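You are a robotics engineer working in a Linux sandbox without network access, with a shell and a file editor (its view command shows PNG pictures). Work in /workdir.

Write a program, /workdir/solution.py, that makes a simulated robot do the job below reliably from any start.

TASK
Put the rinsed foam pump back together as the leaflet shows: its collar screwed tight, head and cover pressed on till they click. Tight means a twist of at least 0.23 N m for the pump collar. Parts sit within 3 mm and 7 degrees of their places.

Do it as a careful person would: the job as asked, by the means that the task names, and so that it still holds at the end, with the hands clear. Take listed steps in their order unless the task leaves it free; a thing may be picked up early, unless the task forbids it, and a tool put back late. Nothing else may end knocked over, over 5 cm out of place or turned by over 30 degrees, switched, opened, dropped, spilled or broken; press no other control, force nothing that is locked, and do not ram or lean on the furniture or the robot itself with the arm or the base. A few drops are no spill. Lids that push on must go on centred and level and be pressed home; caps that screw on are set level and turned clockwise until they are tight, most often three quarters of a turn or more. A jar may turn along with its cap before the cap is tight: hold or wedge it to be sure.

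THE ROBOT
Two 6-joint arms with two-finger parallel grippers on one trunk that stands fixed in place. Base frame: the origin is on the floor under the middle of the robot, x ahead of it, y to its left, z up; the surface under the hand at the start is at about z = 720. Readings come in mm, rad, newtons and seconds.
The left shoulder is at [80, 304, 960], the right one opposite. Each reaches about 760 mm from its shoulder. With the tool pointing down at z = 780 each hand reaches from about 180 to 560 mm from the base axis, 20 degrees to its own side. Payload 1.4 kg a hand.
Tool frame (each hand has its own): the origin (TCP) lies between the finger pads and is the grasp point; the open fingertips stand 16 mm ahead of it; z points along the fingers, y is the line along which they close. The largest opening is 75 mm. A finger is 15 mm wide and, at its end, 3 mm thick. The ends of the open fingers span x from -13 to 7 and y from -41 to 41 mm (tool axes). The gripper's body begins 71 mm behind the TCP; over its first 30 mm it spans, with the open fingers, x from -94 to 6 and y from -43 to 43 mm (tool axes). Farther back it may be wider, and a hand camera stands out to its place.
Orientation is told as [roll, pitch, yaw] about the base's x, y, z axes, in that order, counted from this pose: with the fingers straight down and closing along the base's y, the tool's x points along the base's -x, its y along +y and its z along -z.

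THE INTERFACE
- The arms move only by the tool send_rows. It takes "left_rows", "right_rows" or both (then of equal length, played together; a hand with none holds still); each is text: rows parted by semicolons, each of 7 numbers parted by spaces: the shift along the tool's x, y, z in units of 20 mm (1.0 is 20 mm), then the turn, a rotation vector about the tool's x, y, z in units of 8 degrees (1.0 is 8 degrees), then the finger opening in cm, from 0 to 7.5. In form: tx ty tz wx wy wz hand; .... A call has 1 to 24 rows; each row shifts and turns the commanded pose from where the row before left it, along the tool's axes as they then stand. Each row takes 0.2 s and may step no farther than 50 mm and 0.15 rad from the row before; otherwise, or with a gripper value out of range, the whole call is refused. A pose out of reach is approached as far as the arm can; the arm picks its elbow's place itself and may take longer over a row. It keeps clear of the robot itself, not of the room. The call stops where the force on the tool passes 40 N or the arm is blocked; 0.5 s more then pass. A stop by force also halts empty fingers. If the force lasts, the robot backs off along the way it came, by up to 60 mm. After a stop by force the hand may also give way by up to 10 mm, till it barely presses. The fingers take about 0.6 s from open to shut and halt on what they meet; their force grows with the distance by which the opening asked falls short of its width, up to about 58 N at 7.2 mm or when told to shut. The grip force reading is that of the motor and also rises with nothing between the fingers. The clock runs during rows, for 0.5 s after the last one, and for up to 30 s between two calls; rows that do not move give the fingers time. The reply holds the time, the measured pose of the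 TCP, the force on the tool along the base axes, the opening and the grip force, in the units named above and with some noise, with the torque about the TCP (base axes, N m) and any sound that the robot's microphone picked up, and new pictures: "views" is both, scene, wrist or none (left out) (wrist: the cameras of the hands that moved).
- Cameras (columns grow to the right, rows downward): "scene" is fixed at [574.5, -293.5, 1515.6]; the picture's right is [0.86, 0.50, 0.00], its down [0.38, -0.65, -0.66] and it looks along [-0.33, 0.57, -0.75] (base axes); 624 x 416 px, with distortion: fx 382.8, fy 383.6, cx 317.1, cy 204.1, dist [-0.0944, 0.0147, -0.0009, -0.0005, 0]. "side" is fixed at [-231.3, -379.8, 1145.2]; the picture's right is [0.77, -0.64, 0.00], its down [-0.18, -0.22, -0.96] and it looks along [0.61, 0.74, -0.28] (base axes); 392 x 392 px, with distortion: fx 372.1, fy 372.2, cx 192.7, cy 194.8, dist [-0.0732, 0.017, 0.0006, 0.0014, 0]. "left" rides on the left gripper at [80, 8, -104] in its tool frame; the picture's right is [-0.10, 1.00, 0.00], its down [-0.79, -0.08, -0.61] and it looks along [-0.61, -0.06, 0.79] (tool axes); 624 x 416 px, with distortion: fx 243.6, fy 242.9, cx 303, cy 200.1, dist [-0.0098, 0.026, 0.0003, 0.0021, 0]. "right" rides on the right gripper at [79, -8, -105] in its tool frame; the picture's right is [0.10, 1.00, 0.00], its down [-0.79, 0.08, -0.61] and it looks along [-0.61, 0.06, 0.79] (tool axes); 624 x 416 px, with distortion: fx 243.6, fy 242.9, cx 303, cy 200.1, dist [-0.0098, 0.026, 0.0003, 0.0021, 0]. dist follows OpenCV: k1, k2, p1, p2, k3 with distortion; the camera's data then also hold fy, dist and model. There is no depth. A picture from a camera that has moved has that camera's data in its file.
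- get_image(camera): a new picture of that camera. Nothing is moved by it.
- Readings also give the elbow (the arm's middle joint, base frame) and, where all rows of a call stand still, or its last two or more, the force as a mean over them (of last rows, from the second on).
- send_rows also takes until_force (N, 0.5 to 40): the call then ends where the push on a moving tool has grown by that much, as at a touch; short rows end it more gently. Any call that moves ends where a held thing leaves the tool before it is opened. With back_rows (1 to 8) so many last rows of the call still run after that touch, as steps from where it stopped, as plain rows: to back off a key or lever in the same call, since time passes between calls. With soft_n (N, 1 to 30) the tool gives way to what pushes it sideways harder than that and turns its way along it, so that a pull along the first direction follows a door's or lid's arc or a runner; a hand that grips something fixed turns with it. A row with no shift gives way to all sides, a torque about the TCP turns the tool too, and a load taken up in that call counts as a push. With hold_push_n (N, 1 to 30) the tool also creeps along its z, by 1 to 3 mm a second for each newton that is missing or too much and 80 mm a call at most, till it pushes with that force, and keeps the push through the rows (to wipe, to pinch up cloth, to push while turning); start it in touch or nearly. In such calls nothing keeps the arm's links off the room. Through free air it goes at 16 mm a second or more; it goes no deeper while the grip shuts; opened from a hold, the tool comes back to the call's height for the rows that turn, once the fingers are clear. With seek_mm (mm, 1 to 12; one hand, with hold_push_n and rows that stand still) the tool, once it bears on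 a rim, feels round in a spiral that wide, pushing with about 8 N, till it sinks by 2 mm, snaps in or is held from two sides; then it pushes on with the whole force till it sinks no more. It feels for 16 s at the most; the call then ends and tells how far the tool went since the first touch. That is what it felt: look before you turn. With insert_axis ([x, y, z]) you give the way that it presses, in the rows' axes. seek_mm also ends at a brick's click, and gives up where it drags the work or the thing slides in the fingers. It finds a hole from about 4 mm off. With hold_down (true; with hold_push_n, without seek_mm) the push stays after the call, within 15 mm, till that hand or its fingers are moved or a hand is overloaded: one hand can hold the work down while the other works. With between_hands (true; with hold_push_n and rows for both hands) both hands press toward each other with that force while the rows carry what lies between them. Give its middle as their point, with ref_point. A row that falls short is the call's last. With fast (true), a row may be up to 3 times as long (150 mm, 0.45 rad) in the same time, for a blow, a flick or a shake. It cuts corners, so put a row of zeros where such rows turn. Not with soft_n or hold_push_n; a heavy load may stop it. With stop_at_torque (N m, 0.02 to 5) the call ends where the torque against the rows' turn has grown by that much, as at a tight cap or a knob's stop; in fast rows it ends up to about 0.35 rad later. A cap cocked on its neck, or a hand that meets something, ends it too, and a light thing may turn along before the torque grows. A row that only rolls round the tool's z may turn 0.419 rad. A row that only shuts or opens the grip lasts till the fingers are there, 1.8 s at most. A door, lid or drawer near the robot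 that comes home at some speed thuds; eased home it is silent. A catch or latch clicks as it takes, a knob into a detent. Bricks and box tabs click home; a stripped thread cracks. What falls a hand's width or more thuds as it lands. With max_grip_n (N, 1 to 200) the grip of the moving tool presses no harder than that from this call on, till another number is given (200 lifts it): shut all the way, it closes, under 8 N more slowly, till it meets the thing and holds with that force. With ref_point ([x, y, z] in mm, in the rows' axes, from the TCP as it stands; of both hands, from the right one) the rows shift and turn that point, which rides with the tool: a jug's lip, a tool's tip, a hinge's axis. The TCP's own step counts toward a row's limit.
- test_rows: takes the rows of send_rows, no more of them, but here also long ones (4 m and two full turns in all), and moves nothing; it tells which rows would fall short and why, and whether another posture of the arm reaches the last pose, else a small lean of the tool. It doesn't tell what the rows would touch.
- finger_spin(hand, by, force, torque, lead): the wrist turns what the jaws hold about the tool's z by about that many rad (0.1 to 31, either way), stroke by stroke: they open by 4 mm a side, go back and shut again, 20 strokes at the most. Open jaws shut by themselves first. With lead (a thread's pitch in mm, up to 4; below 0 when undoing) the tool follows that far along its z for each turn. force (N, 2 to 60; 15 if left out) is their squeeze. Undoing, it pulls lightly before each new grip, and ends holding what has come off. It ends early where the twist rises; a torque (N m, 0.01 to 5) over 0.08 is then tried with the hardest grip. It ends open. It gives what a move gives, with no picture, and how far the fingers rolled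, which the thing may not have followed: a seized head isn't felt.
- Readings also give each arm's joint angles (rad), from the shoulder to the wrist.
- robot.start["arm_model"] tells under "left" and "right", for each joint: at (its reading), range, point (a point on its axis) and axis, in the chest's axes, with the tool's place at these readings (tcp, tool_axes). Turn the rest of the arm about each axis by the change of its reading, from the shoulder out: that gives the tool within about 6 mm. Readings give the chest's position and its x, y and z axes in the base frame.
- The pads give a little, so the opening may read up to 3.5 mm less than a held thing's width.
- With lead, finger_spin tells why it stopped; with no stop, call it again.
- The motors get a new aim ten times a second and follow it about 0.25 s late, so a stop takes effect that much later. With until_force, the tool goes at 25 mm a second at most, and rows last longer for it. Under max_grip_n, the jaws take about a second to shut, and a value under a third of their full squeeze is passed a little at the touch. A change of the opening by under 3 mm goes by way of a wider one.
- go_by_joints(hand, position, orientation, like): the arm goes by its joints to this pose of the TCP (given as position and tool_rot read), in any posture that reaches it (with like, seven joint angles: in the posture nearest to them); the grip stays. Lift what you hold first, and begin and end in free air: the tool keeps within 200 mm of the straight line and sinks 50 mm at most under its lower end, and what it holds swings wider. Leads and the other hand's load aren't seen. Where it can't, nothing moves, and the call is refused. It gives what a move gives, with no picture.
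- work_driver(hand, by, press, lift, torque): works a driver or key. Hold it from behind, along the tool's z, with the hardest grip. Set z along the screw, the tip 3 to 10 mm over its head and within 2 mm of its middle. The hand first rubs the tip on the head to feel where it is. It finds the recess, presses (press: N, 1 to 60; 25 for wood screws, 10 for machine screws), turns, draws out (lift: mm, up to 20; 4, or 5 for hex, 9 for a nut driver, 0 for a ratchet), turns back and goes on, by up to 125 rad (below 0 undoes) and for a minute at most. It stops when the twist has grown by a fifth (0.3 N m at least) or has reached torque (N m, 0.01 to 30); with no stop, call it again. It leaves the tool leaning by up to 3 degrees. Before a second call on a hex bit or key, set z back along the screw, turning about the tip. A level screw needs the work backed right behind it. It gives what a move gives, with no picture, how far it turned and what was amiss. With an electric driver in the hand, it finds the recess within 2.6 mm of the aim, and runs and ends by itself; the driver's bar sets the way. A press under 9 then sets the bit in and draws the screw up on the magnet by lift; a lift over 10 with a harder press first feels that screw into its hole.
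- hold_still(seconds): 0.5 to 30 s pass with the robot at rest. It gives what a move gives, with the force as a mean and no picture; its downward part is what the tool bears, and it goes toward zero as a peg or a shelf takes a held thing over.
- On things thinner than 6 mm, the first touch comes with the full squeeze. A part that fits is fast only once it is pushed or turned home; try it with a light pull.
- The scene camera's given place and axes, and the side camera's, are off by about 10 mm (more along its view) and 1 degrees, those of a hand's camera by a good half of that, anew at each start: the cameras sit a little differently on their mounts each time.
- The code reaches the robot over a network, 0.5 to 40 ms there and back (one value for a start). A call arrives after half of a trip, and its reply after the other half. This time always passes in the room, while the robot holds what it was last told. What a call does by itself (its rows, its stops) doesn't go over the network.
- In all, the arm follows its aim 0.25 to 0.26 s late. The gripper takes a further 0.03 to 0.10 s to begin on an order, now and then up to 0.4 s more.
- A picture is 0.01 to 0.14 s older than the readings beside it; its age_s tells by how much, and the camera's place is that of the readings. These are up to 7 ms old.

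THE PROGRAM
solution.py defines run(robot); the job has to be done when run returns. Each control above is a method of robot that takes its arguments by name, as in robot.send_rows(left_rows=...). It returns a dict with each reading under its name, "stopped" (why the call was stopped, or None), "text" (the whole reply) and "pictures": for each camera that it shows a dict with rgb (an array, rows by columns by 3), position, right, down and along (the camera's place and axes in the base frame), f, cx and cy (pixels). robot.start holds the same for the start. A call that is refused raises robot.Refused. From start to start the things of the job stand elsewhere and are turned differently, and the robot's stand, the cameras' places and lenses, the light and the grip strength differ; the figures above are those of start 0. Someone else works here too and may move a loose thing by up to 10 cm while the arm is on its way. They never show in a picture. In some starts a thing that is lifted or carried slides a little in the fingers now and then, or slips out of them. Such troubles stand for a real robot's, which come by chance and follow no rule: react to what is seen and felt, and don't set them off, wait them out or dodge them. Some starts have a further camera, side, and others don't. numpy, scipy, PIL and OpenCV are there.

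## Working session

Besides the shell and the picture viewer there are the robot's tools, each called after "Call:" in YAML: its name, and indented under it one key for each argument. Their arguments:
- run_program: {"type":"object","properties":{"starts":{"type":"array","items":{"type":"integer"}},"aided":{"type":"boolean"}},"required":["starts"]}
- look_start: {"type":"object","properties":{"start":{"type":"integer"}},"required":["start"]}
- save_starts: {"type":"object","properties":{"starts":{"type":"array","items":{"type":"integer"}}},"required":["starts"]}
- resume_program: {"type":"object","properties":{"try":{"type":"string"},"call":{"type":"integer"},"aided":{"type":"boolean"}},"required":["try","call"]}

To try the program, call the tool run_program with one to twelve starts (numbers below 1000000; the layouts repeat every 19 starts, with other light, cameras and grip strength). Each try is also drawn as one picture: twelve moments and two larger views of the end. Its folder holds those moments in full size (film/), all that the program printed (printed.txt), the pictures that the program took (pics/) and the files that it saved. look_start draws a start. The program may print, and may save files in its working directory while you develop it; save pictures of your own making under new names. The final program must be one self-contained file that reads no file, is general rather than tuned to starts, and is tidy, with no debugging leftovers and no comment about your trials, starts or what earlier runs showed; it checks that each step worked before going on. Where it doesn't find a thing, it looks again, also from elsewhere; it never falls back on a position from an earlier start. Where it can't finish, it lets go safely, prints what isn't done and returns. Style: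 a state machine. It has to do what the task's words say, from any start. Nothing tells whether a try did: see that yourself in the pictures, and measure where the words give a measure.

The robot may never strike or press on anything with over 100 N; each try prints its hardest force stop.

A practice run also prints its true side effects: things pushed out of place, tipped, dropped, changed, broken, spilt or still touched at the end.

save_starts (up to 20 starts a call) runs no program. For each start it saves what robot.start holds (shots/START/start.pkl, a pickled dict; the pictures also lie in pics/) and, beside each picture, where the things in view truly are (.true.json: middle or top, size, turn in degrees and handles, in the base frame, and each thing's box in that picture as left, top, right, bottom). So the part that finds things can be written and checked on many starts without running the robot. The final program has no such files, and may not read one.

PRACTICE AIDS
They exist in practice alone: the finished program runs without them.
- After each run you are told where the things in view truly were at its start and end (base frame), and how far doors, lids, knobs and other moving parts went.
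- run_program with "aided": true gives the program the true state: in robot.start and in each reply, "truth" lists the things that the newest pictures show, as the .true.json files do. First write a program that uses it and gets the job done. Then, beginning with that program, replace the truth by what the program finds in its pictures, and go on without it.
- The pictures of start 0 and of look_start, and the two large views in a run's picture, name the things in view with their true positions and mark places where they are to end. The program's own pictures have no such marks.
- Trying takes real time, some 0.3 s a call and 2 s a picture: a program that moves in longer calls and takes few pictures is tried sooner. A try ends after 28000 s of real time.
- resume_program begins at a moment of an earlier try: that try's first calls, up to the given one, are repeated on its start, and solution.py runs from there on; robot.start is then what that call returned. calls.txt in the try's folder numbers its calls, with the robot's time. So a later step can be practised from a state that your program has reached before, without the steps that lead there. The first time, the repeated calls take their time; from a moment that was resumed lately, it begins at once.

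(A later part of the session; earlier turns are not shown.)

```bash
cd /workdir; ls; ls dev dev/src; wc -l dev/src/*; cat dev/build.sh; cat dev/src/1_geometry.py
```

```text
dev
pics
runs
shots
solution.py
start0
dev:
E.pkl
__pycache__
arm.py
base.py
build.sh
crop.py
errfit.py
errfit2.py
errs.pkl
errs.py
fing.pkl
fingers.py
logrobot.py
mont.py
phys.py
pump.py
reach.py
show.py
src
surveys
t_survey.py
truth.py
vis.py

dev/src:
1_geometry.py
2_parts.py
3_vision.py
4_scene.py
6_arm.py
  179 dev/src/1_geometry.py
  133 dev/src/2_parts.py
  320 dev/src/3_vision.py
  121 dev/src/4_scene.py
   43 dev/src/6_arm.py
  796 total
#!/bin/sh
cd /workdir/dev; cat src/[0-9]*.py > pump.py
"""Puts a foam pump back together with two arms.

The hand cameras survey the table; the same pictures calibrate the soft arms. Each part is then
picked, measured in the hand against the pump by both cameras, lowered in, and checked. Lengths are
in mm, angles in rad, and positions in the base frame unless a name says otherwise.
"""
from dataclasses import dataclass, replace
from itertools import product

import cv2
import numpy as np
from scipy.optimize import least_squares
from scipy.spatial.transform import Rotation

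TABLE = 720.0
UP = np.array([0.0, 0.0, 1.0])
DOWN = np.diag([-1.0, 1.0, -1.0])


class Setback(Exception):
    """A step did not work out; the state machine looks again and retries."""


# ---------------------------------------------------------------- geometry

def norm(v):
    return np.linalg.norm(v, axis=-1)


def unit(v):
    return v / np.maximum(norm(v), 1e-9)[..., None]


def turn(vector):
    return Rotation.from_rotvec(vector).as_matrix()


def turn_vector(matrix):
    return Rotation.from_matrix(matrix).as_rotvec()


def about(axis, angle):
    angle = np.asarray(angle, float)
    rot = np.zeros(angle.shape + (3, 3))
    i, j = (axis + 1) % 3, (axis + 2) % 3
    rot[..., axis, axis] = 1
    rot[..., i, i] = rot[..., j, j] = np.cos(angle)
    rot[..., j, i], rot[..., i, j] = np.sin(angle), -np.sin(angle)
    return rot


def facing(yaw, lean=0.0, roll=0.0):
    """Tool axes with the fingers leaning from straight down toward the heading yaw."""
    return about(2, yaw) @ about(1, -np.asarray(lean)) @ about(0, roll) @ DOWN


def frame(axis):
    """Some right-handed axes whose z is the given one."""
    x = unit(np.cross([0, 1, 0] if abs(axis[1]) < 0.9 else [1, 0, 0], axis))
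    return np.c_[x, np.cross(axis, x), axis]


def angle_between(a, b):
    return np.arctan2(norm(np.cross(a, b)), a @ b)


def grid(*axes):
    return np.stack(np.meshgrid(*axes, indexing="ij"), -1).reshape(-1, len(axes)).astype(float)


def span(half, step):
    return np.arange(-int(half / step), int(half / step) + 1) * step


# ---------------------------------------------------------------- the arm's build

JOINT_LOW = np.array([-2.5, -1.536, -1.536, -3.107, -1.536, -2.059])
JOINT_HIGH = np.array([2.5, 2.059, 1.483, -0.035, 1.536, 2.059])
LINKS = np.array([264.0, np.hypot(245, 60), 74.0])
ELBOW_BEND = np.arctan2(245, 60)
TO_WRIST = np.array([-44.0, 0.0, -166.2])
FINGERTIP = 16.0
ERROR_SPREAD = np.repeat([4.0, 2.0, 10.0, 1.0], [6, 3, 3, 3])


def forward(base, q):
    """TCP, tool axes, and the places of shoulder, elbow and the two wrist joints."""
    pitch = np.cumsum(q[..., 1:4], -1) + [0, ELBOW_BEND, np.pi]
    zero = np.zeros(q.shape[:-1] + (1,))
    out = 20 + np.concatenate([zero, np.cumsum(LINKS * np.sin(pitch), -1)], -1)
    high = np.concatenate([zero, np.cumsum(LINKS * np.cos(pitch), -1)], -1)
    chain = base + np.stack([out * np.cos(q[..., :1]), out * np.sin(q[..., :1]), high], -1)
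    rot = (about(2, q[..., 0]) @ about(1, pitch[..., 2] - np.pi)
           @ about(0, q[..., 4]) @ about(2, q[..., 5]) @ DOWN)
    return chain[..., 3, :] - rot @ TO_WRIST, rot, chain


def inverse(base, tcp, rot):
    wrist = tcp + rot @ TO_WRIST - base
    heading = np.arctan2(wrist[..., 1], wrist[..., 0])
    m = about(2, -heading) @ rot @ DOWN
    pitch = np.arctan2(m[..., 0, 2], m[..., 2, 2])
    out = norm(wrist[..., :2]) - 20 + LINKS[2] * np.sin(pitch)
    high = wrist[..., 2] + LINKS[2] * np.cos(pitch)
    upper, fore = LINKS[:2]
    bend = np.arccos(np.clip((out ** 2 + high ** 2 - upper ** 2 - fore ** 2) / (2 * upper * fore), -1, 1))
    shoulder = np.arctan2(out, high) - np.arctan2(fore * np.sin(bend), upper + fore * np.cos(bend))
    elbow = bend - ELBOW_BEND
    return np.stack([heading, shoulder, elbow, pitch - shoulder - elbow,
                     -np.arcsin(np.clip(m[..., 1, 2], -1, 1)), np.arctan2(m[..., 1, 0], m[..., 1, 1])], -1)


def joint_room(q):
    """How far the joints are from their limits and the elbow from being stretched."""
    return np.minimum(np.minimum(q - JOINT_LOW, JOINT_HIGH - q).min(-1), q[..., 2] + ELBOW_BEND - 0.4)


def joint_error(error, q):
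    """What the true joints differ from the read ones: six offsets and three sags, in 0.01 rad."""
    tcp, rot, chain = forward(np.zeros(3), q)
    weight = tcp + rot @ [-44, 0, -120]
    out = np.stack([np.cos(q[..., 0]), np.sin(q[..., 0]), 0 * q[..., 0]], -1)
    lever = ((weight[..., None, :] - chain[..., :3, :]) * out[..., None, :]).sum(-1) / 300
    change = np.zeros(q.shape) + error[:6]
    change[..., 1:4] += error[6:9] * (lever - [0.9, 0.5, 0])
    return change / 100


def finger_balls():
    """Balls (x, y, z, radius) that fill the finger on the tool's +y side when it is shut."""
    balls = []
    for z in (13.5, 8, 1, -8, -19, -32, -47, -61):
        far = np.interp(z, [-62, -42, 16], [-94, -57, -6.5])
        radius = np.interp(z, [-53, -11, 16], [12.5, 3.7, 2.0])
        count = 2 + int((6.6 - far) / (2 * radius + 6))
        balls += [(x, radius, z, radius) for x in np.linspace(6.6 - radius, far + radius, count)]
    return np.array(balls)


FINGER_BALLS = finger_balls()
PALM_BALLS = np.vstack([np.c_[grid([-81, -56, -31, -6], [-31, 0, 31], [-86]), np.full(12, 17.0)],
                        [(-44, 0, -125, 40), (-44, 0, -160, 42)]])
CAMERA_BALLS = np.array([(86, 0, -113, 24), (50, 0, -125, 10), (20, 0, -130, 10)], float)

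# The outlines of the two fingers as the left hand's camera sees them when they are shut.
FINGER_OUTLINES = np.array([
    [(6.88, -24.8, -59.48), (6.57, -25.04, -52.77), (6.62, -7.36, -10.89), (6.46, -2.81, 15.36),
     (6.75, -0.11, 16.69), (-6.76, 0.32, 15.32), (-56.66, -2.73, -41.62)],
    [(4.31, 24.9, -60.95), (5.98, 23.6, -48.44), (6.57, 7.35, -10.92), (6.44, 2.81, 15.36),
     (6.74, 0.16, 16.66), (-6.8, -0.34, 15.3), (-46.93, 1.91, -30.59)]])


def hand_balls(gap):
    """Groups of balls in tool axes: two fingers, the palm, the camera."""
    finger = FINGER_BALLS + [0, gap / 2, 0, 0]
    return [finger, finger * [1, -1, 1, 1], PALM_BALLS, CAMERA_BALLS]


def link_balls(chain):
    """Balls along the upper arm, the forearm and the wrist, with the wrist's motor."""
    elbow, knuckle, wrist = chain[..., 1, :], chain[..., 2, :], chain[..., 3, :]
    along = unit(knuckle - elbow)
    level = unit((knuckle - chain[..., 0, :]) * [1, 1, 0])
    side = np.cross(UP, level)
    back = np.cross(along, side)
    motor = np.cross(unit(wrist - knuckle), side)
    centres = [chain[..., 0, :] * (1 - f) + elbow * f for f in (0.5, 0.75, 1)]
    centres += [elbow * (1 - f) + knuckle * f + back * 50 * (1 - f) for f in (0.15, 0.35, 0.55, 0.78, 1)]
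    centres += [wrist, wrist + motor * 58]
    centres = np.stack(centres, -2)
    return np.concatenate([centres, np.full(centres.shape[:-1] + (1,), 44.0)], -1)


def carried(balls, tcp, rot):
    """Balls in tool axes, placed at one pose or at many."""
    centres = tcp[..., None, :] + balls[:, :3] @ np.swapaxes(rot, -1, -2)
    return np.concatenate([centres, np.broadcast_to(balls[:, 3:], centres.shape[:-1] + (1,))], -1)
```

```bash
cd /workdir; cat dev/src/2_parts.py; cat dev/src/3_vision.py
```

```text
# ---------------------------------------------------------------- the parts

class Kind:
    """A part as a solid of revolution.

    The profile, (radius, height), runs from the foot up the outside and down the inside. The tint
    is the mix of red, green and blue in which the part is brighter than its surroundings (none for
    a part that is told by its fine texture), and contrast is by about how much at least.
    """

    def __init__(self, name, profile, tint, contrast, clear=False):
        self.name, self.contrast, self.clear = name, contrast, clear
        self.profile = np.array(profile, float)
        self.tint = None if tint is None else np.array(tint, np.float32)
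        self.radius, self.height = self.profile.max(0)
        section = np.zeros((int(self.height * 5) + 12, int(self.radius * 5) + 12), np.uint8)
        corners = self.profile - (self.profile[:, :1] == 0) * [1, 0]
        cv2.fillPoly(section, [np.round((corners * 5 + [0, 5]) * 16).astype(np.int32)], 1, shift=4)
        self.section = section > 0
        self.core = cv2.erode(section, np.ones((3, 3), np.uint8), borderType=cv2.BORDER_REPLICATE) > 0
        self.known_edges = {}

    def radius_at(self, low, high):
        rows = self.section[max(int(low * 5) + 5, 0):max(int(high * 5) + 6, 0)]
        return np.nonzero(rows.any(0))[0].max() / 5 if rows.any() else 0.0

    def hit(self, section, starts, ways, reach):
        points = starts[:, None] + reach[None, :, None] * ways[:, None]
        row = np.clip(np.round(points[..., 2] * 5 + 5).astype(int), 0, section.shape[0] - 1)
        column = np.minimum(np.round(norm(points[..., :2]) * 5).astype(int), section.shape[1] - 1)
        return section[row, column].any(1)

    def edges(self, eye):
        """Points, tangents and outward ways (zero off the outline) of the edges seen from eye."""
        sight = eye - UP * self.height / 2
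        key = (round(np.arctan2(sight[2], norm(sight[:2])) / 0.03), round(np.log(max(norm(sight), 60)) / 0.06))
        if key not in self.known_edges:
            rise, distance = key[0] * 0.03, np.exp(key[1] * 0.06)
            spot = distance * np.array([abs(np.cos(rise)), 0, np.sin(rise)]) + UP * self.height / 2
            self.known_edges[key] = self.trace_edges(spot, distance / 100)
        return self.known_edges[key] @ about(2, np.arctan2(eye[1], eye[0])).T

    def trace_edges(self, eye, step):
        def swept(pairs, angles):
            return np.stack(np.broadcast_arrays(pairs[..., 0] * np.cos(angles), pairs[..., 0] * np.sin(angles),
                                                pairs[..., 1]), -1)

        runs = np.diff(self.profile, axis=0)
        normals = unit(runs[:, ::-1] * [1, -1])
        found = []
        for k, (start, run, normal) in enumerate(zip(self.profile, runs, normals)):
            cosine = (start[0] - normal[1] * (eye[2] - start[1]) / max(normal[0], 1e-6)) / eye[0]
            if normal[0] > 1e-3 and abs(cosine) < 1:
                count = max(1, int(norm(run) / step))
                line = start + (np.arange(count)[:, None] + 0.5) / count * run
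                for angle in np.arccos(cosine) * np.array([[1], [-1]]) * np.ones(count):
                    found.append([swept(line, angle), swept(unit(run), angle), swept(normal, angle)])
            before = normals[k - 1]
            if k and start[0] > 0 and before[0] * normal[1] > before[1] * normal[0]:
                count = max(6, int(2 * np.pi * start[0] / step))
                angle = (np.arange(count) + 0.5) * 2 * np.pi / count
                ring = swept(start, angle)
                lit = [((eye - ring) * swept(n, angle)).sum(1) > 0 for n in (before, normal)]
                rim = lit[0] != lit[1]
                keep = rim | (lit[0] & lit[1] & (before @ normal < 0.8))
                tangent = swept(np.array([1.0, 0]), angle + np.pi / 2)
                found.append([ring[keep], tangent[keep], (swept(before + normal, angle) * rim[:, None])[keep]])
        points, tangents, normals = np.concatenate(found, 1)
        sight = unit(eye - points)
        reach = np.arange(0.8, np.hypot(self.height, 2 * self.radius), 0.8)
        outward = unit(np.cross(tangents, sight))
        outward *= np.sign((outward * normals).sum(1))[:, None]
        outward[self.hit(self.section, points + 0.8 * outward, sight, np.r_[-reach, reach])] = 0
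        return np.array([points, tangents, outward])[:, ~self.hit(self.core, points, sight, reach)]

    def rests(self):
        """Ways to lie on the table other than upright: the axis' slope and the middle's height."""
        hull = cv2.convexHull(np.vstack([self.profile, self.profile * [-1, 1]]).astype(np.float32))[:, 0]
        middle = np.array([0, self.height / 2])
        found = []
        for a, b in zip(hull, np.roll(hull, -1, 0)):
            inward = unit((b - a)[::-1] * [1, -1])
            inward *= np.sign(inward @ (middle - a))
            if norm(b - a) > 0.3 * self.height and inward[0] >= 0 and inward[1] < 0.9:
                found.append((np.arccos(np.clip(inward[1], -1, 1)), inward @ (middle - a)))
        return found


GREY = (0.33, 0.33, 0.33)
BOTTLE = Kind("bottle", [(0, 0), (27, 0), (29, 2), (29, 88.5), (26, 96), (19.2, 102.5), (19.2, 118), (16.6, 118),
                         (16.6, 100), (26, 88), (26, 3), (0, 3)], GREY, 0.1)
BARREL = Kind("barrel", [(0, 0), (3, 0), (3, 42), (7.5, 44), (7.5, 72), (16, 76), (16, 106), (19, 106), (19, 114),
                         (14.3, 114), (14.3, 80), (5.5, 76), (5.5, 50), (0, 50)], (-1, 0, 1), 0.15)
SPRING = Kind("spring", [(0, 0), (5, 0), (5, 36), (0, 36)], None, 0.1)
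PIN = Kind("pin", [(0, 0), (1, 0), (2.5, 3), (2.5, 26), (5, 26), (5, 28.5), (2.7, 28.5), (2.7, 44), (1.5, 46), (0, 46)],
           (1, -0.5, -0.5), 0.15)
PISTON = Kind("piston", [(0, 0), (13.5, 0), (13.5, 10), (6.2, 10), (6.2, 47.2), (4, 47.2), (4, 12), (0, 12)],
              (-0.5, 1, -0.5), 0.1)
COLLAR = Kind("collar", [(20.5, 0), (25.2, 0), (25.2, 14.4), (23, 14.4), (23, 24), (10, 24), (10, 30.3), (6.8, 30.3),
                         (6.8, 20.5), (20.5, 20.5), (20.5, 0)], (0.5, 0.5, -1), 0.2)
MESH = Kind("mesh", [(0, 0), (3.5, 0), (3.5, 10), (6, 10), (6, 20), (0, 20)], (1, 0, -1), 0.2)
HEAD = Kind("head", [(6.3, 0), (9.2, 0), (9.2, 20), (15.5, 22), (15.5, 28), (14, 29.4), (0, 29.4), (0, 21), (6.3, 21),
                     (6.3, 0)], (-0.33, -0.33, -0.33), 0.15)
COVER = Kind("cover", [(0, 0), (26, 0), (26, 52), (24, 54), (0, 54)], GREY, 0.03, clear=True)
HOUSING = Kind("housing", [(0, 0), (29, 0), (29, 115), (22, 127), (0, 130)], GREY, 0.05, clear=True)

# The leaflet's order, with the height of each part's foot over the table in the finished pump.
SEAT = {BOTTLE: 0.0, BARREL: 12.0, SPRING: 62.0, PIN: 72.0, PISTON: 100.5, COLLAR: 105.8, MESH: 138.0,
        HEAD: 137.0, COVER: 120.2}
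HOLDER_PLATE, HOLDER_RAIL = 5.0, 20.0


@dataclass
class Body:
    """A part where it is believed to be. What lies under floor is hidden in something else."""
    kind: Kind
    middle: np.ndarray
    axis: np.ndarray
    floor: float = -np.inf
    score: float = 0.0

    def at(self, height):
        return self.middle + self.axis * (height - self.kind.height / 2)

    @property
    def upright(self):
        return self.axis[2] > 0.94


def standing(kind, xy, foot=0.0, floor=-np.inf):
    return Body(kind, np.array([xy[0], xy[1], TABLE + foot + kind.height / 2]), UP, TABLE + floor)


# ---------------------------------------------------------------- pictures

class Lens:
    def __init__(self, picture):
        self.focal = np.array([picture["f"], picture.get("fy", picture["f"])], float)
        self.centre = np.array([picture["cx"], picture["cy"]], float)
        self.bend = picture.get("dist", [0.0] * 5)

    def pixels(self, points):
        depth = np.maximum(points[..., 2], 0.3 * norm(points[..., :2]) + 1e-6)
        x, y = points[..., 0] / depth, points[..., 1] / depth
        r = x * x + y * y
        k1, k2, p1, p2, k3 = self.bend
        gain = 1 + r * (k1 + r * (k2 + r * k3))
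        return np.stack([x * gain + 2 * p1 * x * y + p2 * (r + 2 * x * x),
                         y * gain + p1 * (r + 2 * y * y) + 2 * p2 * x * y], -1) * self.focal + self.centre

    def ray(self, pixel):
        ray = np.r_[(pixel - self.centre) / self.focal, 1.0]
        for _ in range(12):
            ray[:2] += 0.8 * (pixel - self.pixels(ray)) / self.focal
        return unit(ray)


def sample(image, pixels, outside=0.0):
    flat = pixels.reshape(-1, 2).astype(np.float32)
    padded = np.vstack([flat, np.zeros((1024 - len(flat) % 1024, 2), np.float32)]).reshape(-1, 1024, 2)
    values = cv2.remap(image, padded, None, cv2.INTER_LINEAR, borderValue=outside)
    return values.ravel()[:len(flat)].reshape(pixels.shape[:-1])


def find_edges(image, pixels, normals, reach, signed=True):
    """Along each normal, the offset of the image's nearest steep fall, and its steepness."""
    steps = span(reach + 1.5, 0.5)
    lines = pixels[:, None] + steps[None, :, None] * normals[:, None]
    beside = 0.8 * normals[:, None, ::-1] * [1, -1]
    values = (2 * sample(image, lines) + sample(image, lines + beside) + sample(image, lines - beside)) / 4
    fall = values[:, :-2] - values[:, 2:]
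    fall = (fall[:, :-2] + 2 * fall[:, 1:-1] + fall[:, 2:]) / 4
    fall = fall if signed else np.abs(fall)
    steps = steps[3:-3]
    before, here, after = fall[:, :-2], fall[:, 1:-1], fall[:, 2:]
    merit = np.where((here >= before) & (here >= after), here, 0) * np.exp(-0.5 * (steps / reach) ** 2)
    best = np.arange(len(pixels)), merit.argmax(1)
    offset = steps[best[1]] + 0.25 * (before - after)[best] / np.minimum((before - 2 * here + after)[best], -1e-6)
    found = merit[best] > 0
    return offset * found, here[best] * found


def find_mount(picture, eye, axes, side, gap):
    """Corrects a hand camera's place in its tool frame by the outline of the fingers."""
    lens = Lens(picture)
    dark = -np.log(picture["rgb"].astype(np.float32).mean(2) + 20)
    points, tangents, hands = [], [], []
    for outline, way in zip(FINGER_OUTLINES, (-1, 1)):
        corners = (outline + [0, way * gap / 2, 0]) * [1, side, 1]
        for a, b in zip(corners, corners[1:]):
            count = int(np.clip(norm(b - a) / 3.5, 1, 14))
            points += [a + f * (b - a) for f in (np.arange(count) + 1.5) / (count + 2)]
            tangents += [unit(b - a)] * count
            hands += [-way * side] * count
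    points, tangents, hands = np.array(points), np.array(tangents), np.array(hands)

    def outline_at(change):
        rot = axes @ turn(change[3:] / 100)
        pixels = lens.pixels((points - eye - change[:3]) @ rot)
        along = unit(lens.pixels((points + 0.1 * tangents - eye - change[:3]) @ rot) - pixels)
        return pixels, along[:, ::-1] * [1, -1] * hands[:, None]

    shifts = grid(span(14, 1.5), span(14, 1.5), span(24, 2)) @ axes.T
    pixels, normals = lens.pixels((points - eye - shifts[:, None]) @ axes), outline_at(np.zeros(6))[1]
    soft = cv2.GaussianBlur(dark, (0, 0), 1.5)
    merit = np.minimum(sample(soft, pixels - 3 * normals) - sample(soft, pixels + 3 * normals), 0.6).mean(1)
    change = np.r_[shifts[merit.argmax()], 0, 0, 0]
    dark = -picture["rgb"].astype(np.float32).mean(2)
    for reach in (6, 4, 3, 2, 1.5):
        pixels, normals = outline_at(change)
        offset, steep = find_edges(dark, pixels, normals, reach)
        found = pixels + offset[:, None] * normals
        change = least_squares(
            lambda c: np.r_[((outline_at(c)[0] - found) * normals).sum(1) * (steep > 6), c[:3] / 30, c[3:] / 3],
            change, loss="cauchy", f_scale=0.15 * reach).x
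    return eye + change[:3], axes @ turn(change[3:] / 100)


class View:
    """A picture of a hand's camera, with the robot's own parts masked out."""

    def __init__(self, picture, arm, other):
        self.lens, self.arm, self.joints = Lens(picture), arm, arm.joints()
        self.shift = np.zeros(3)
        self.update()
        hidden = np.zeros(picture["rgb"].shape[:2], np.uint8)
        for balls in arm.outline()[:3] + other.outline():
            balls = balls[(balls[:, :3] - self.eye) @ self.axes[:, 2] > 15]
            if len(balls):
                ring = about(2, np.arange(12) * np.pi / 6)[:, :, 0] @ self.axes.T
                rim = self.project(balls[:, None, :3] + (balls[:, None, 3:] + 0.7) * ring).reshape(-1, 2)
                cv2.fillConvexPoly(hidden, cv2.convexHull(np.clip(rim, -3000, 3000).astype(np.int32)), 1)
        hidden[[0, -1]] = hidden[:, [0, -1]] = 1
        self.open = 1 - cv2.dilate(hidden, np.ones((5, 5), np.uint8)).astype(np.float32)
        rgb = picture["rgb"].astype(np.float32)
        lit = rgb[::3, ::3][rgb[::3, ::3].min(2) >= np.percentile(rgb[::3, ::3].min(2), 55)] + 1
        white = np.median(lit / lit.mean(1, keepdims=True), 0) * max(np.percentile(lit.mean(1), 25), 30)
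        self.rgb = (rgb / white).astype(np.float32)
        self.channels = {}

    def update(self):
        """Places the camera by the arm's present calibration."""
        tcp, rot = self.arm.true_pose(self.joints)
        self.eye, self.axes = tcp + rot @ self.arm.eye + self.shift, rot @ self.arm.eye_axes

    def project(self, points):
        return self.lens.pixels((points - self.eye) @ self.axes)

    def shows(self, points):
        return sample(self.open, self.project(points)) > 0.5

    def channel(self, tint, blur=0.0):
        key = None if tint is None else tuple(tint), blur
        if key not in self.channels:
            if blur:
                image = cv2.GaussianBlur(self.channel(tint), (0, 0), blur)
            elif tint is None:
                image = 8 * np.sqrt(np.maximum(cv2.cornerMinEigenVal(np.log(self.rgb.mean(2) + 0.3), 3), 0))
                image = cv2.GaussianBlur(np.minimum(image, 0.5), (0, 0), 1.0)
            else:
                image = self.rgb @ np.float32(tint)
            self.channels[key] = image
        return self.channels[key]

    def normals(self, points, tangents, outward):
        """Pixels of edge points and their normals in the picture, outward where that is known."""
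        pixels = self.project(points)
        normals = unit(self.project(points + 0.1 * tangents) - pixels)[:, ::-1] * [1, -1]
        inward = ((self.project(points + 0.1 * outward) - pixels) * normals).sum(1) < 0
        return pixels, np.where(inward[:, None], -normals, normals)

    def edges_of(self, body):
        axes, foot = frame(body.axis), body.at(0)
        points, tangents, outward = body.kind.edges((self.eye - foot) @ axes) @ axes.T
        keep = foot[2] + points[:, 2] > body.floor
        return foot + points[keep], tangents[keep], outward[keep]

    def covered(self, points, body):
        """Which points lie behind an opaque body."""
        axes, foot = frame(body.axis), body.at(0)
        sight = (self.eye - points) @ axes
        reach = np.arange(1.5, 160, 1.5)
        return body.kind.hit(body.kind.section, (points - foot) @ axes, unit(sight), reach) & (not body.kind.clear)


# ---------------------------------------------------------------- finding things

def match(views, edges_in, tint, contrast, shifts, most=60):
    """How well an outline fits the pictures at each shift: 1 for a clear edge all round in many views."""
    total, weight = np.zeros(len(shifts)), np.zeros(len(shifts))
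    for view in views:
        points, tangents, outward = edges_in(view)
        chosen = np.nonzero(outward.any(1))[0]
        if len(chosen) < 4 or not view.shows(points[chosen].mean(0) + shifts[::7]).any():
            continue
        chosen = chosen[np.linspace(0, len(chosen) - 1, min(most, len(chosen))).astype(int)]
        normals = 1.6 * view.normals(points[chosen], tangents[chosen], outward[chosen])[1]
        pixels = view.project((points[chosen] + shifts[:, None]).astype(np.float32))
        image, seen = view.channel(tint, 1.0), sample(view.open, pixels)
        step = np.tanh((sample(image, pixels - normals) - sample(image, pixels + normals)) / contrast)
        share = min(1.0, 300 / norm(points.mean(0) - view.eye)) ** 2
        total += share * (step * seen).mean(1)
        weight += share * seen.mean(1)
    return total / (weight + 0.3)


def best_shift(views, body, shifts):
    merit = match(views, lambda view: view.edges_of(body), body.kind.tint, body.kind.contrast, shifts)
    return replace(body, middle=body.middle + shifts[merit.argmax()], score=merit.max())


def measure(view, body, reach, others):
    """Edge points of a body, the normals and pixels at which they are found, and their weights."""
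    points, tangents, outward = view.edges_of(body)
    keep = view.shows(points) & (outward.any(1) | (reach < 2 and body.kind.tint is not None))
    for other in others:
        keep[keep] = ~view.covered(points[keep], other)
    outline = outward[keep].any(1)
    if outline.sum() < 4:
        return None
    pixels, normals = view.normals(points[keep], tangents[keep], outward[keep])
    offset, steep = find_edges(view.channel(body.kind.tint), pixels, normals, reach)
    inner_offset, inner_steep = find_edges(view.channel(GREY), pixels, normals, reach, signed=False)
    usual = max(0.6 * np.percentile(steep[outline], 70), 0.25 * body.kind.contrast)
    weights = np.where(outline, np.clip(steep / usual, 0, 1), 0.4 * np.clip(inner_steep / 0.06, 0, 1)) ** 2
    found = pixels + np.where(outline, offset, inner_offset)[:, None] * normals
    return points[keep], normals, found, weights, outline


def fit(views, bodies, spreads, loose=(), reaches=(5, 3.5, 2.5, 1.5, 1.5)):
    """Moves bodies onto the edges in the views, and the cameras of the loose views with them.

    spreads holds for each body how far its middle may be off in x, y and z, and its axis in rad.
    Each body comes back with the share of its outline that was found as its score.
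    """
    start, bodies = bodies, [replace(body) for body in bodies]
    stiff = 1 / np.concatenate([np.r_[s, s[3], s[3]] for s in spreads] + [np.full(3, 3.0) for _ in loose]) ** 2
    for reach in reaches:
        hits, counts = np.zeros(len(bodies)), np.zeros(len(bodies))
        matrix = np.diag(stiff)
        pull = stiff * np.concatenate([np.r_[was.middle - now.middle, np.cross(now.axis, was.axis)]
                                       for was, now in zip(start, bodies)] + [-view.shift for view in loose])
        slopes, misses, weights = [np.zeros((0, len(stiff)))], [np.zeros(0)], [np.zeros(0)]
        for (k, body), view in product(enumerate(bodies), views):
            edges = measure(view, body, reach, bodies[:k] + bodies[k + 1:])
            if edges is None:
                continue
            points, normals, found, weight, outline = edges
            pixels = view.project(points)
            gain = np.stack([((view.project(points + 0.1 * e) - pixels) * normals).sum(1) * 10 for e in np.eye(3)], 1)
            slope = np.zeros((len(points), len(stiff)))
            slope[:, 6 * k:6 * k + 6] = np.c_[gain, np.cross(points - body.middle, gain)]
            if view in loose:
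                column = 6 * len(bodies) + 3 * loose.index(view)
                slope[:, column:column + 3] = -gain
            miss = ((found - pixels) * normals).sum(1)
            slopes, misses, weights = slopes + [slope], misses + [miss], weights + [weight]
            hits[k] += ((np.abs(miss) < 1.0) & (weight > 0.25) & outline).sum()
            counts[k] += outline.sum()
        slopes, misses, weights = np.vstack(slopes), np.concatenate(misses), np.concatenate(weights)
        change = np.zeros(len(stiff))
        for _ in range(4):
            trust = weights / (1 + ((misses - slopes @ change) / (0.3 * reach)) ** 2)
            change = np.linalg.solve(matrix + slopes.T @ (slopes * trust[:, None]), pull + slopes.T @ (trust * misses))
        for k, body in enumerate(bodies):
            body.middle = body.middle + change[6 * k:6 * k + 3]
            body.axis = turn(change[6 * k + 3:6 * k + 6]) @ body.axis
            body.score = hits[k] / (counts[k] + 3)
        for view, step in zip(loose, change[6 * len(bodies):].reshape(-1, 3)):
            view.shift = view.shift + step
            view.update()
    return bodies


def as_laid_out(kind, xy):
    """A part the way it is put ready: upright, and the pin in its holder."""
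    return standing(kind, xy, HOLDER_PLATE, HOLDER_RAIL + 2) if kind is PIN else standing(kind, xy)


def colour_masks(view):
    red, green, blue = np.moveaxis(view.rgb, 2, 0)
    light = red + green + blue + 0.25
    warm, leaf = (red - green) / light, (green - blue) / light
    return {PISTON: (green - np.maximum(red, blue)) / light > 0.06,
            COLLAR: (leaf > 0.14) & (green > 0.66 * red),
            MESH: (warm + leaf > 0.2) & (green < 0.62 * red) & (leaf > 0.06),
            PIN: (warm > 0.13) & (leaf < 0.04)}


def coloured_parts(view):
    """The standing, strongly coloured parts in a single picture whose camera may be well off."""
    found = []
    for kind, mask in colour_masks(view).items():
        _, _, stats, centres = cv2.connectedComponentsWithStats((mask & (view.open > 0.5)).astype(np.uint8))
        for area, centre in zip(stats[1:, 4], centres[1:]):
            ray = view.axes @ view.lens.ray(centre)
            if area < 8 or ray[2] > -0.3:
                continue
            body = as_laid_out(kind, (0, 0))
            level = body.middle[2] + (10 if kind is PIN else 0)
            distance = (level - view.eye[2]) / ray[2]
            size = area * (distance / view.lens.focal[0]) ** 2 * (ray @ view.axes[:, 2]) ** 3
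            if 0.5 < size / (np.pi * kind.radius ** 2) < 4:
                body.middle[:2] = (view.eye + distance * ray)[:2]
                body = best_shift([view], body, grid(span(10, 1), span(10, 1), [0]))
                body, = fit([view], [body], [(10, 10, 10, 0.01)], reaches=(2.5, 1.5, 1.5))
                if body.score > 0.55:
                    found.append(body)
    return found


def bearing(view, body):
    return view, body.kind, body.middle, view.project(body.middle)


def adjust(arms, bearings):
    """Fits the arms' errors so that all bearings of a standing part meet in one place."""
    kinds = list(dict.fromkeys(kind for _, kind, _, _ in bearings))
    heights = [as_laid_out(kind, (0, 0)).middle[2] for kind in kinds]
    places = [np.median([middle[:2] for _, k, middle, _ in bearings if k is kind], 0) for kind in kinds]
    groups = [[b for b in bearings if b[0].arm is arm] for arm in arms]

    def misses(x):
        middles = np.c_[x[30:].reshape(-1, 2), heights]
        out = []
        for arm, error, group in zip(arms, x[:30].reshape(2, 15), groups):
            out.append(0.3 * error / ERROR_SPREAD)
            if group:
                tcp, rot = arm.true_pose(np.array([b[0].joints for b in group]), error)
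                sight = middles[[kinds.index(b[1]) for b in group]] - tcp - rot @ arm.eye
                pixels = group[0][0].lens.pixels((sight[:, None] @ rot @ arm.eye_axes)[:, 0])
                out.append((pixels - [b[3] for b in group]).ravel())
        return np.concatenate(out)

    x = np.concatenate([arm.error for arm in arms] + places)
    for loss, scale in (("soft_l1", 3.0), ("cauchy", 1.0)):
        x = least_squares(misses, x, loss=loss, f_scale=scale).x
    for arm, error in zip(arms, x[:30].reshape(2, 15)):
        arm.error = error
    return dict(zip(kinds, x[30:].reshape(-1, 2)))


def agreeing(bearings, within):
    """For each kind, the largest group of bearings that point to about one place."""
    kept = []
    for kind in dict.fromkeys(b[1] for b in bearings):
        own = [b for b in bearings if b[1] is kind]
        places = np.array([b[2][:2] for b in own])
        near = norm(places[:, None] - places) < within
        kept += [b for b, close in zip(own, near[near.sum(1).argmax()]) if close and near.sum(1).max() > 1]
    return kept
```

```bash
cd /workdir; cat dev/src/4_scene.py; cat dev/src/6_arm.py; cat dev/t_survey.py; cat dev/truth.py; cat dev/logrobot.py
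```

```text
def tiles(region, size=50):
    (x0, y0), (x1, y1) = region
    return grid(np.arange(x0 + size / 2, x1 + size / 2, size), np.arange(y0 + size / 2, y1 + size / 2, size))


def spots(views, kind, region, count):
    """Places on the table where most views show a patch like the part, whichever way it lies."""
    (x0, y0), (x1, y1) = region
    xs, ys = np.arange(x0, x1, 3.0), np.arange(y0, y1, 3.0)
    points = grid(xs, ys, [TABLE + min(kind.radius, kind.height / 2)]).reshape(len(xs), len(ys), 3)
    total, weight = 0.0, 0.5
    for view in views:
        pixels = view.project(points)
        seen = sample(view.open, pixels) * (norm(points - view.eye) < 520)
        image = sample(view.channel(kind.tint, 1.0), pixels) * seen
        fine, wide = (cv2.GaussianBlur(image, (0, 0), s) / (cv2.GaussianBlur(seen, (0, 0), s) + 1e-3)
                      for s in (kind.radius / 8, 4 + kind.radius / 2.5))
        total, weight = total + seen * np.tanh((fine - wide) / (2 * kind.contrast)), weight + seen
    merit = cv2.GaussianBlur(total / weight, (0, 0), kind.radius / 6)
    found = []
    for _ in range(count):
        found.append(points.reshape(-1, 3)[merit.argmax(), :2])
        merit[norm(points[..., :2] - found[-1]) < 15 + kind.radius] = -1
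    return found


def other_ways(kind, xy):
    """A part lying or upside down, with the bulk of its outline over xy."""
    widths = np.array([kind.radius_at(h, h) for h in np.arange(kind.height)])
    bulk = widths ** 2 @ np.arange(kind.height) / (widths ** 2).sum() - kind.height / 2
    for slope, level in kind.rests():
        if slope > 2.9 and kind is SPRING:
            continue
        for heading in [0.0] if slope > 2.9 else np.arange(24) * np.pi / 12:
            axis = np.array([np.sin(slope) * np.cos(heading), np.sin(slope) * np.sin(heading), np.cos(slope)])
            yield Body(kind, np.r_[xy - bulk * axis[:2], TABLE + level], axis)


def nearest_views(views, body, count=6):
    ends = np.array([body.at(0), body.middle, body.at(body.kind.height)])
    return sorted((view for view in views if view.shows(ends).any()),
                  key=lambda view: norm(view.eye - body.middle) + 150 * (~view.shows(ends)).sum())[:count]


def refine(views, body):
    """A rough find, fitted to the nearest views and scored anew."""
    views = nearest_views(views, body)
    spread = (6, 6, 0.7, 0.004) if abs(body.axis[2]) > 0.99 else (6, 6, 2.5, 0.15)
    body, = fit(views, [body], [spread], reaches=(3.5, 2.5, 1.5, 1.5))
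    return best_shift(views, body, np.zeros((1, 3)))


def find_standing(views, kind, region, allowed):
    """Candidates for an upright part, the best first."""
    shifts = grid(span(25, 2.5), span(25, 2.5), [0])
    found = [best_shift(views, as_laid_out(kind, xy), shifts) for xy in tiles(region)]
    return sorted(filter(allowed, found), key=lambda body: -body.score)


def find_fallen(views, kind, region, allowed):
    """Candidates for a part that is not upright, the best first."""
    found = []
    for xy in [xy for xy in spots(views, kind, region, 25) if allowed(standing(kind, xy))][:5]:
        near = nearest_views(views, standing(kind, xy), 5)
        shifts = grid(span(15, 2.5), span(15, 2.5), [0])
        found += [best_shift(near, body, shifts) for body in other_ways(kind, xy)]
    return sorted(found, key=lambda body: -body.score)


def outline_of(corners, step):
    """Edge points, tangents and outward ways of a flat polygon."""
    corners = np.array(corners, float)
    found = []
    for a, b in zip(corners, np.roll(corners, -1, 0)):
        along = unit(b - a)
        away = a - corners.mean(0)
        count = max(1, int(norm(b - a) / step))
        found += [(a + f * (b - a), along, unit(away - along * (away @ along))) for f in (np.arange(count) + 0.5) / count]
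    return np.array(found).transpose(1, 0, 2)


def best_placing(views, outlines, places, headings, shifts):
    """Score, origin and axes at which outlines, each with its tint, fit the views best."""
    best = -1.0, None, None
    for place, heading in product(places, headings):
        axes = about(2, heading)
        merit = 0
        for edges, tint in outlines:
            placed = edges @ axes.T + np.array([place, np.zeros(3), np.zeros(3)])[:, None]
            merit = merit + match(views, lambda _: placed, tint, 0.15, shifts) / len(outlines)
        if merit.max() > best[0]:
            best = merit.max(), place + shifts[merit.argmax()], axes
    return best


def find_holder(views, pin):
    """The holder's origin under the pin, and its axes with x toward the cage."""
    plate = outline_of([(-70, -30, 5), (160, -30, 5), (160, 30, 5), (-70, 30, 5)], 10)
    cage = outline_of([(100, -30, 84), (160, -30, 84), (160, 30, 84), (100, 30, 84)], 8)
    origin = np.r_[pin.middle[:2], TABLE]
    return best_placing(views, [(plate, GREY), (cage, GREY)], [origin], np.arange(180) * np.pi / 90,
                        grid(span(3, 3), span(3, 3), [0]))[1:]


LEAFLET_WIDTH, LEAFLET_SLOPE = 420.0, unit(np.array([193.0, 0, 265]))


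def find_leaflet(views, region):
    """Score, middle of the lower edge and axes of the leaflet, found by the yellow disc on it."""
    middle = np.array([0, -132, 0]) + 52 * LEAFLET_SLOPE
    disc = outline_of([middle + 33 * (np.cos(a) * LEAFLET_SLOPE + [0, np.sin(a), 0])
                       for a in np.arange(30) * np.pi / 15], 20), COLLAR.tint
    half = np.array([0, LEAFLET_WIDTH / 2, 0])
    sheet = outline_of([half, -half, 120 * LEAFLET_SLOPE - half, 120 * LEAFLET_SLOPE + half], 12), GREY
    places = [np.r_[xy - middle[:2], TABLE] for xy in tiles(region, 60)]
    _, origin, _ = best_placing(views, [disc], places, [0.0], grid(span(30, 3), span(30, 3), [0]))
    turned = [best_placing(views, [disc, sheet], [origin + (middle - about(2, a) @ middle)], [a],
                           grid(span(8, 2), span(8, 2), [0])) for a in span(0.15, 0.015)]
    return max(turned, key=lambda placing: placing[0])


class Link:
    def __init__(self, robot):
        self.robot, self.reply = robot, robot.start


class Arm:
    """One arm: its readings, its calibration and its motions."""

    def __init__(self, link, name):
        self.link, self.name = link, name
        self.side = 1 if name == "left" else -1
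        self.base = np.array(link.reply["chest position"]) + [60, 300 * self.side, 0]
        self.error = np.zeros(15)
        self.opening = min(75.0, self.read("finger_gap"))
        picture = link.reply["pictures"][name]
        tcp, rot = self.reading()
        axes = np.array([picture["right"], picture["down"], picture["along"]]).T
        self.eye, self.eye_axes = find_mount(picture, rot.T @ (picture["position"] - tcp), rot.T @ axes,
                                             self.side, self.read("finger_gap"))

    def read(self, what):
        return self.link.reply[self.name + "_" + what]

    def reading(self):
        return np.array(self.read("position"), float), Rotation.from_euler("xyz", self.read("tool_rot")).as_matrix() @ DOWN

    def joints(self):
        return inverse(self.base, *self.reading())

    def true_pose(self, q, error=None):
        error = self.error if error is None else error
        tcp, rot, _ = forward(self.base, q + joint_error(error, q))
        return tcp + error[9:12] + rot @ error[12:], rot

    def pose(self):
        return self.true_pose(self.joints())

    def outline(self):
        """The arm as it stands, in groups of balls whose convex hulls cover it."""
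        q = self.joints()
        links = link_balls(forward(self.base, q + joint_error(self.error, q))[2])
        hand = [carried(balls, *self.pose()) for balls in hand_balls(max(self.read("finger_gap"), 0))]
        return hand + [links[2:8], links[7:]]
import sys,time,pickle; sys.path.insert(0,'/workdir/dev')
from pump import *; from truth import things
np.set_printoptions(suppress=True,linewidth=200,precision=1)
def calibrated(s,log=None):
    S=pickle.load(open(f'/workdir/dev/surveys/{s}.pkl','rb'))
    class R: start=S[0]
    link=Link(R); arms=[Arm(link,'left'),Arm(link,'right')]; views=[]
    for r in S:
        link.reply=r
        for a,o in (arms,arms[::-1]):
            if a.name in r['pictures']: views.append(View(r['pictures'][a.name],a,o))
    B=[bearing(v,b) for v in views for b in coloured_parts(v)]; B2=agreeing(B,45)
    P=adjust(arms,B2)
    for v in views: v.update()
    if log is not None: log+=[B,B2]
    return arms,views,P
if __name__=='__main__':
  for s in map(int,sys.argv[1:]):
    t=time.time(); log=[]; arms,views,P=calibrated(s,log); T=things(s); B,B2=log
    res=np.array([norm(b[0].project(as_laid_out(b[1],P[b[1]]).middle)-b[3]) for b in B2])
    print(s,'t%.0f'%(time.time()-t),len(B),[sum(b[0].arm is a for b in B2) for a in arms],'res med %.2f max %.1f'%(np.median(res),res.max()),{k.name:(sum(b[1] is k for b in B2),np.round(p-T[k.name][0]['centre'][:2],1).tolist()) for k,p in P.items()})
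import json,glob,pickle,numpy as np
def things(s):
    out={}
    ts=[t for f in glob.glob(f'/workdir/shots/{s}/pics/*.true.json') for t in json.load(open(f))['things']]
    for r in pickle.load(open(f'/workdir/dev/surveys/{s}.pkl','rb')): ts+=r.get('truth',[])
    for t in ts:
        l=out.setdefault(t['name'].split()[-1],[])
        if not any(np.linalg.norm(np.subtract(t['centre'],u['centre']))<4 for u in l): l.append(t)
    return out
import re
STD=re.compile(r'^(time_s|left_|right_|chest|stops so far|left joints|right joints)')
class Log:
    def __init__(s,robot): s.robot=robot; s.start=robot.start; s.Refused=robot.Refused; s.n=0
    def __getattr__(s,k):
        f=getattr(s.robot,k)
        def g(**kw):
            r=f(**kw); s.n+=1
            for l in r['text'].split('\n'):
                if l.strip() and not STD.match(l) and '.png' not in l and l!='taken': print('   [%d %s] %s'%(s.n,k,l[:200]))
            return r
        return g
```

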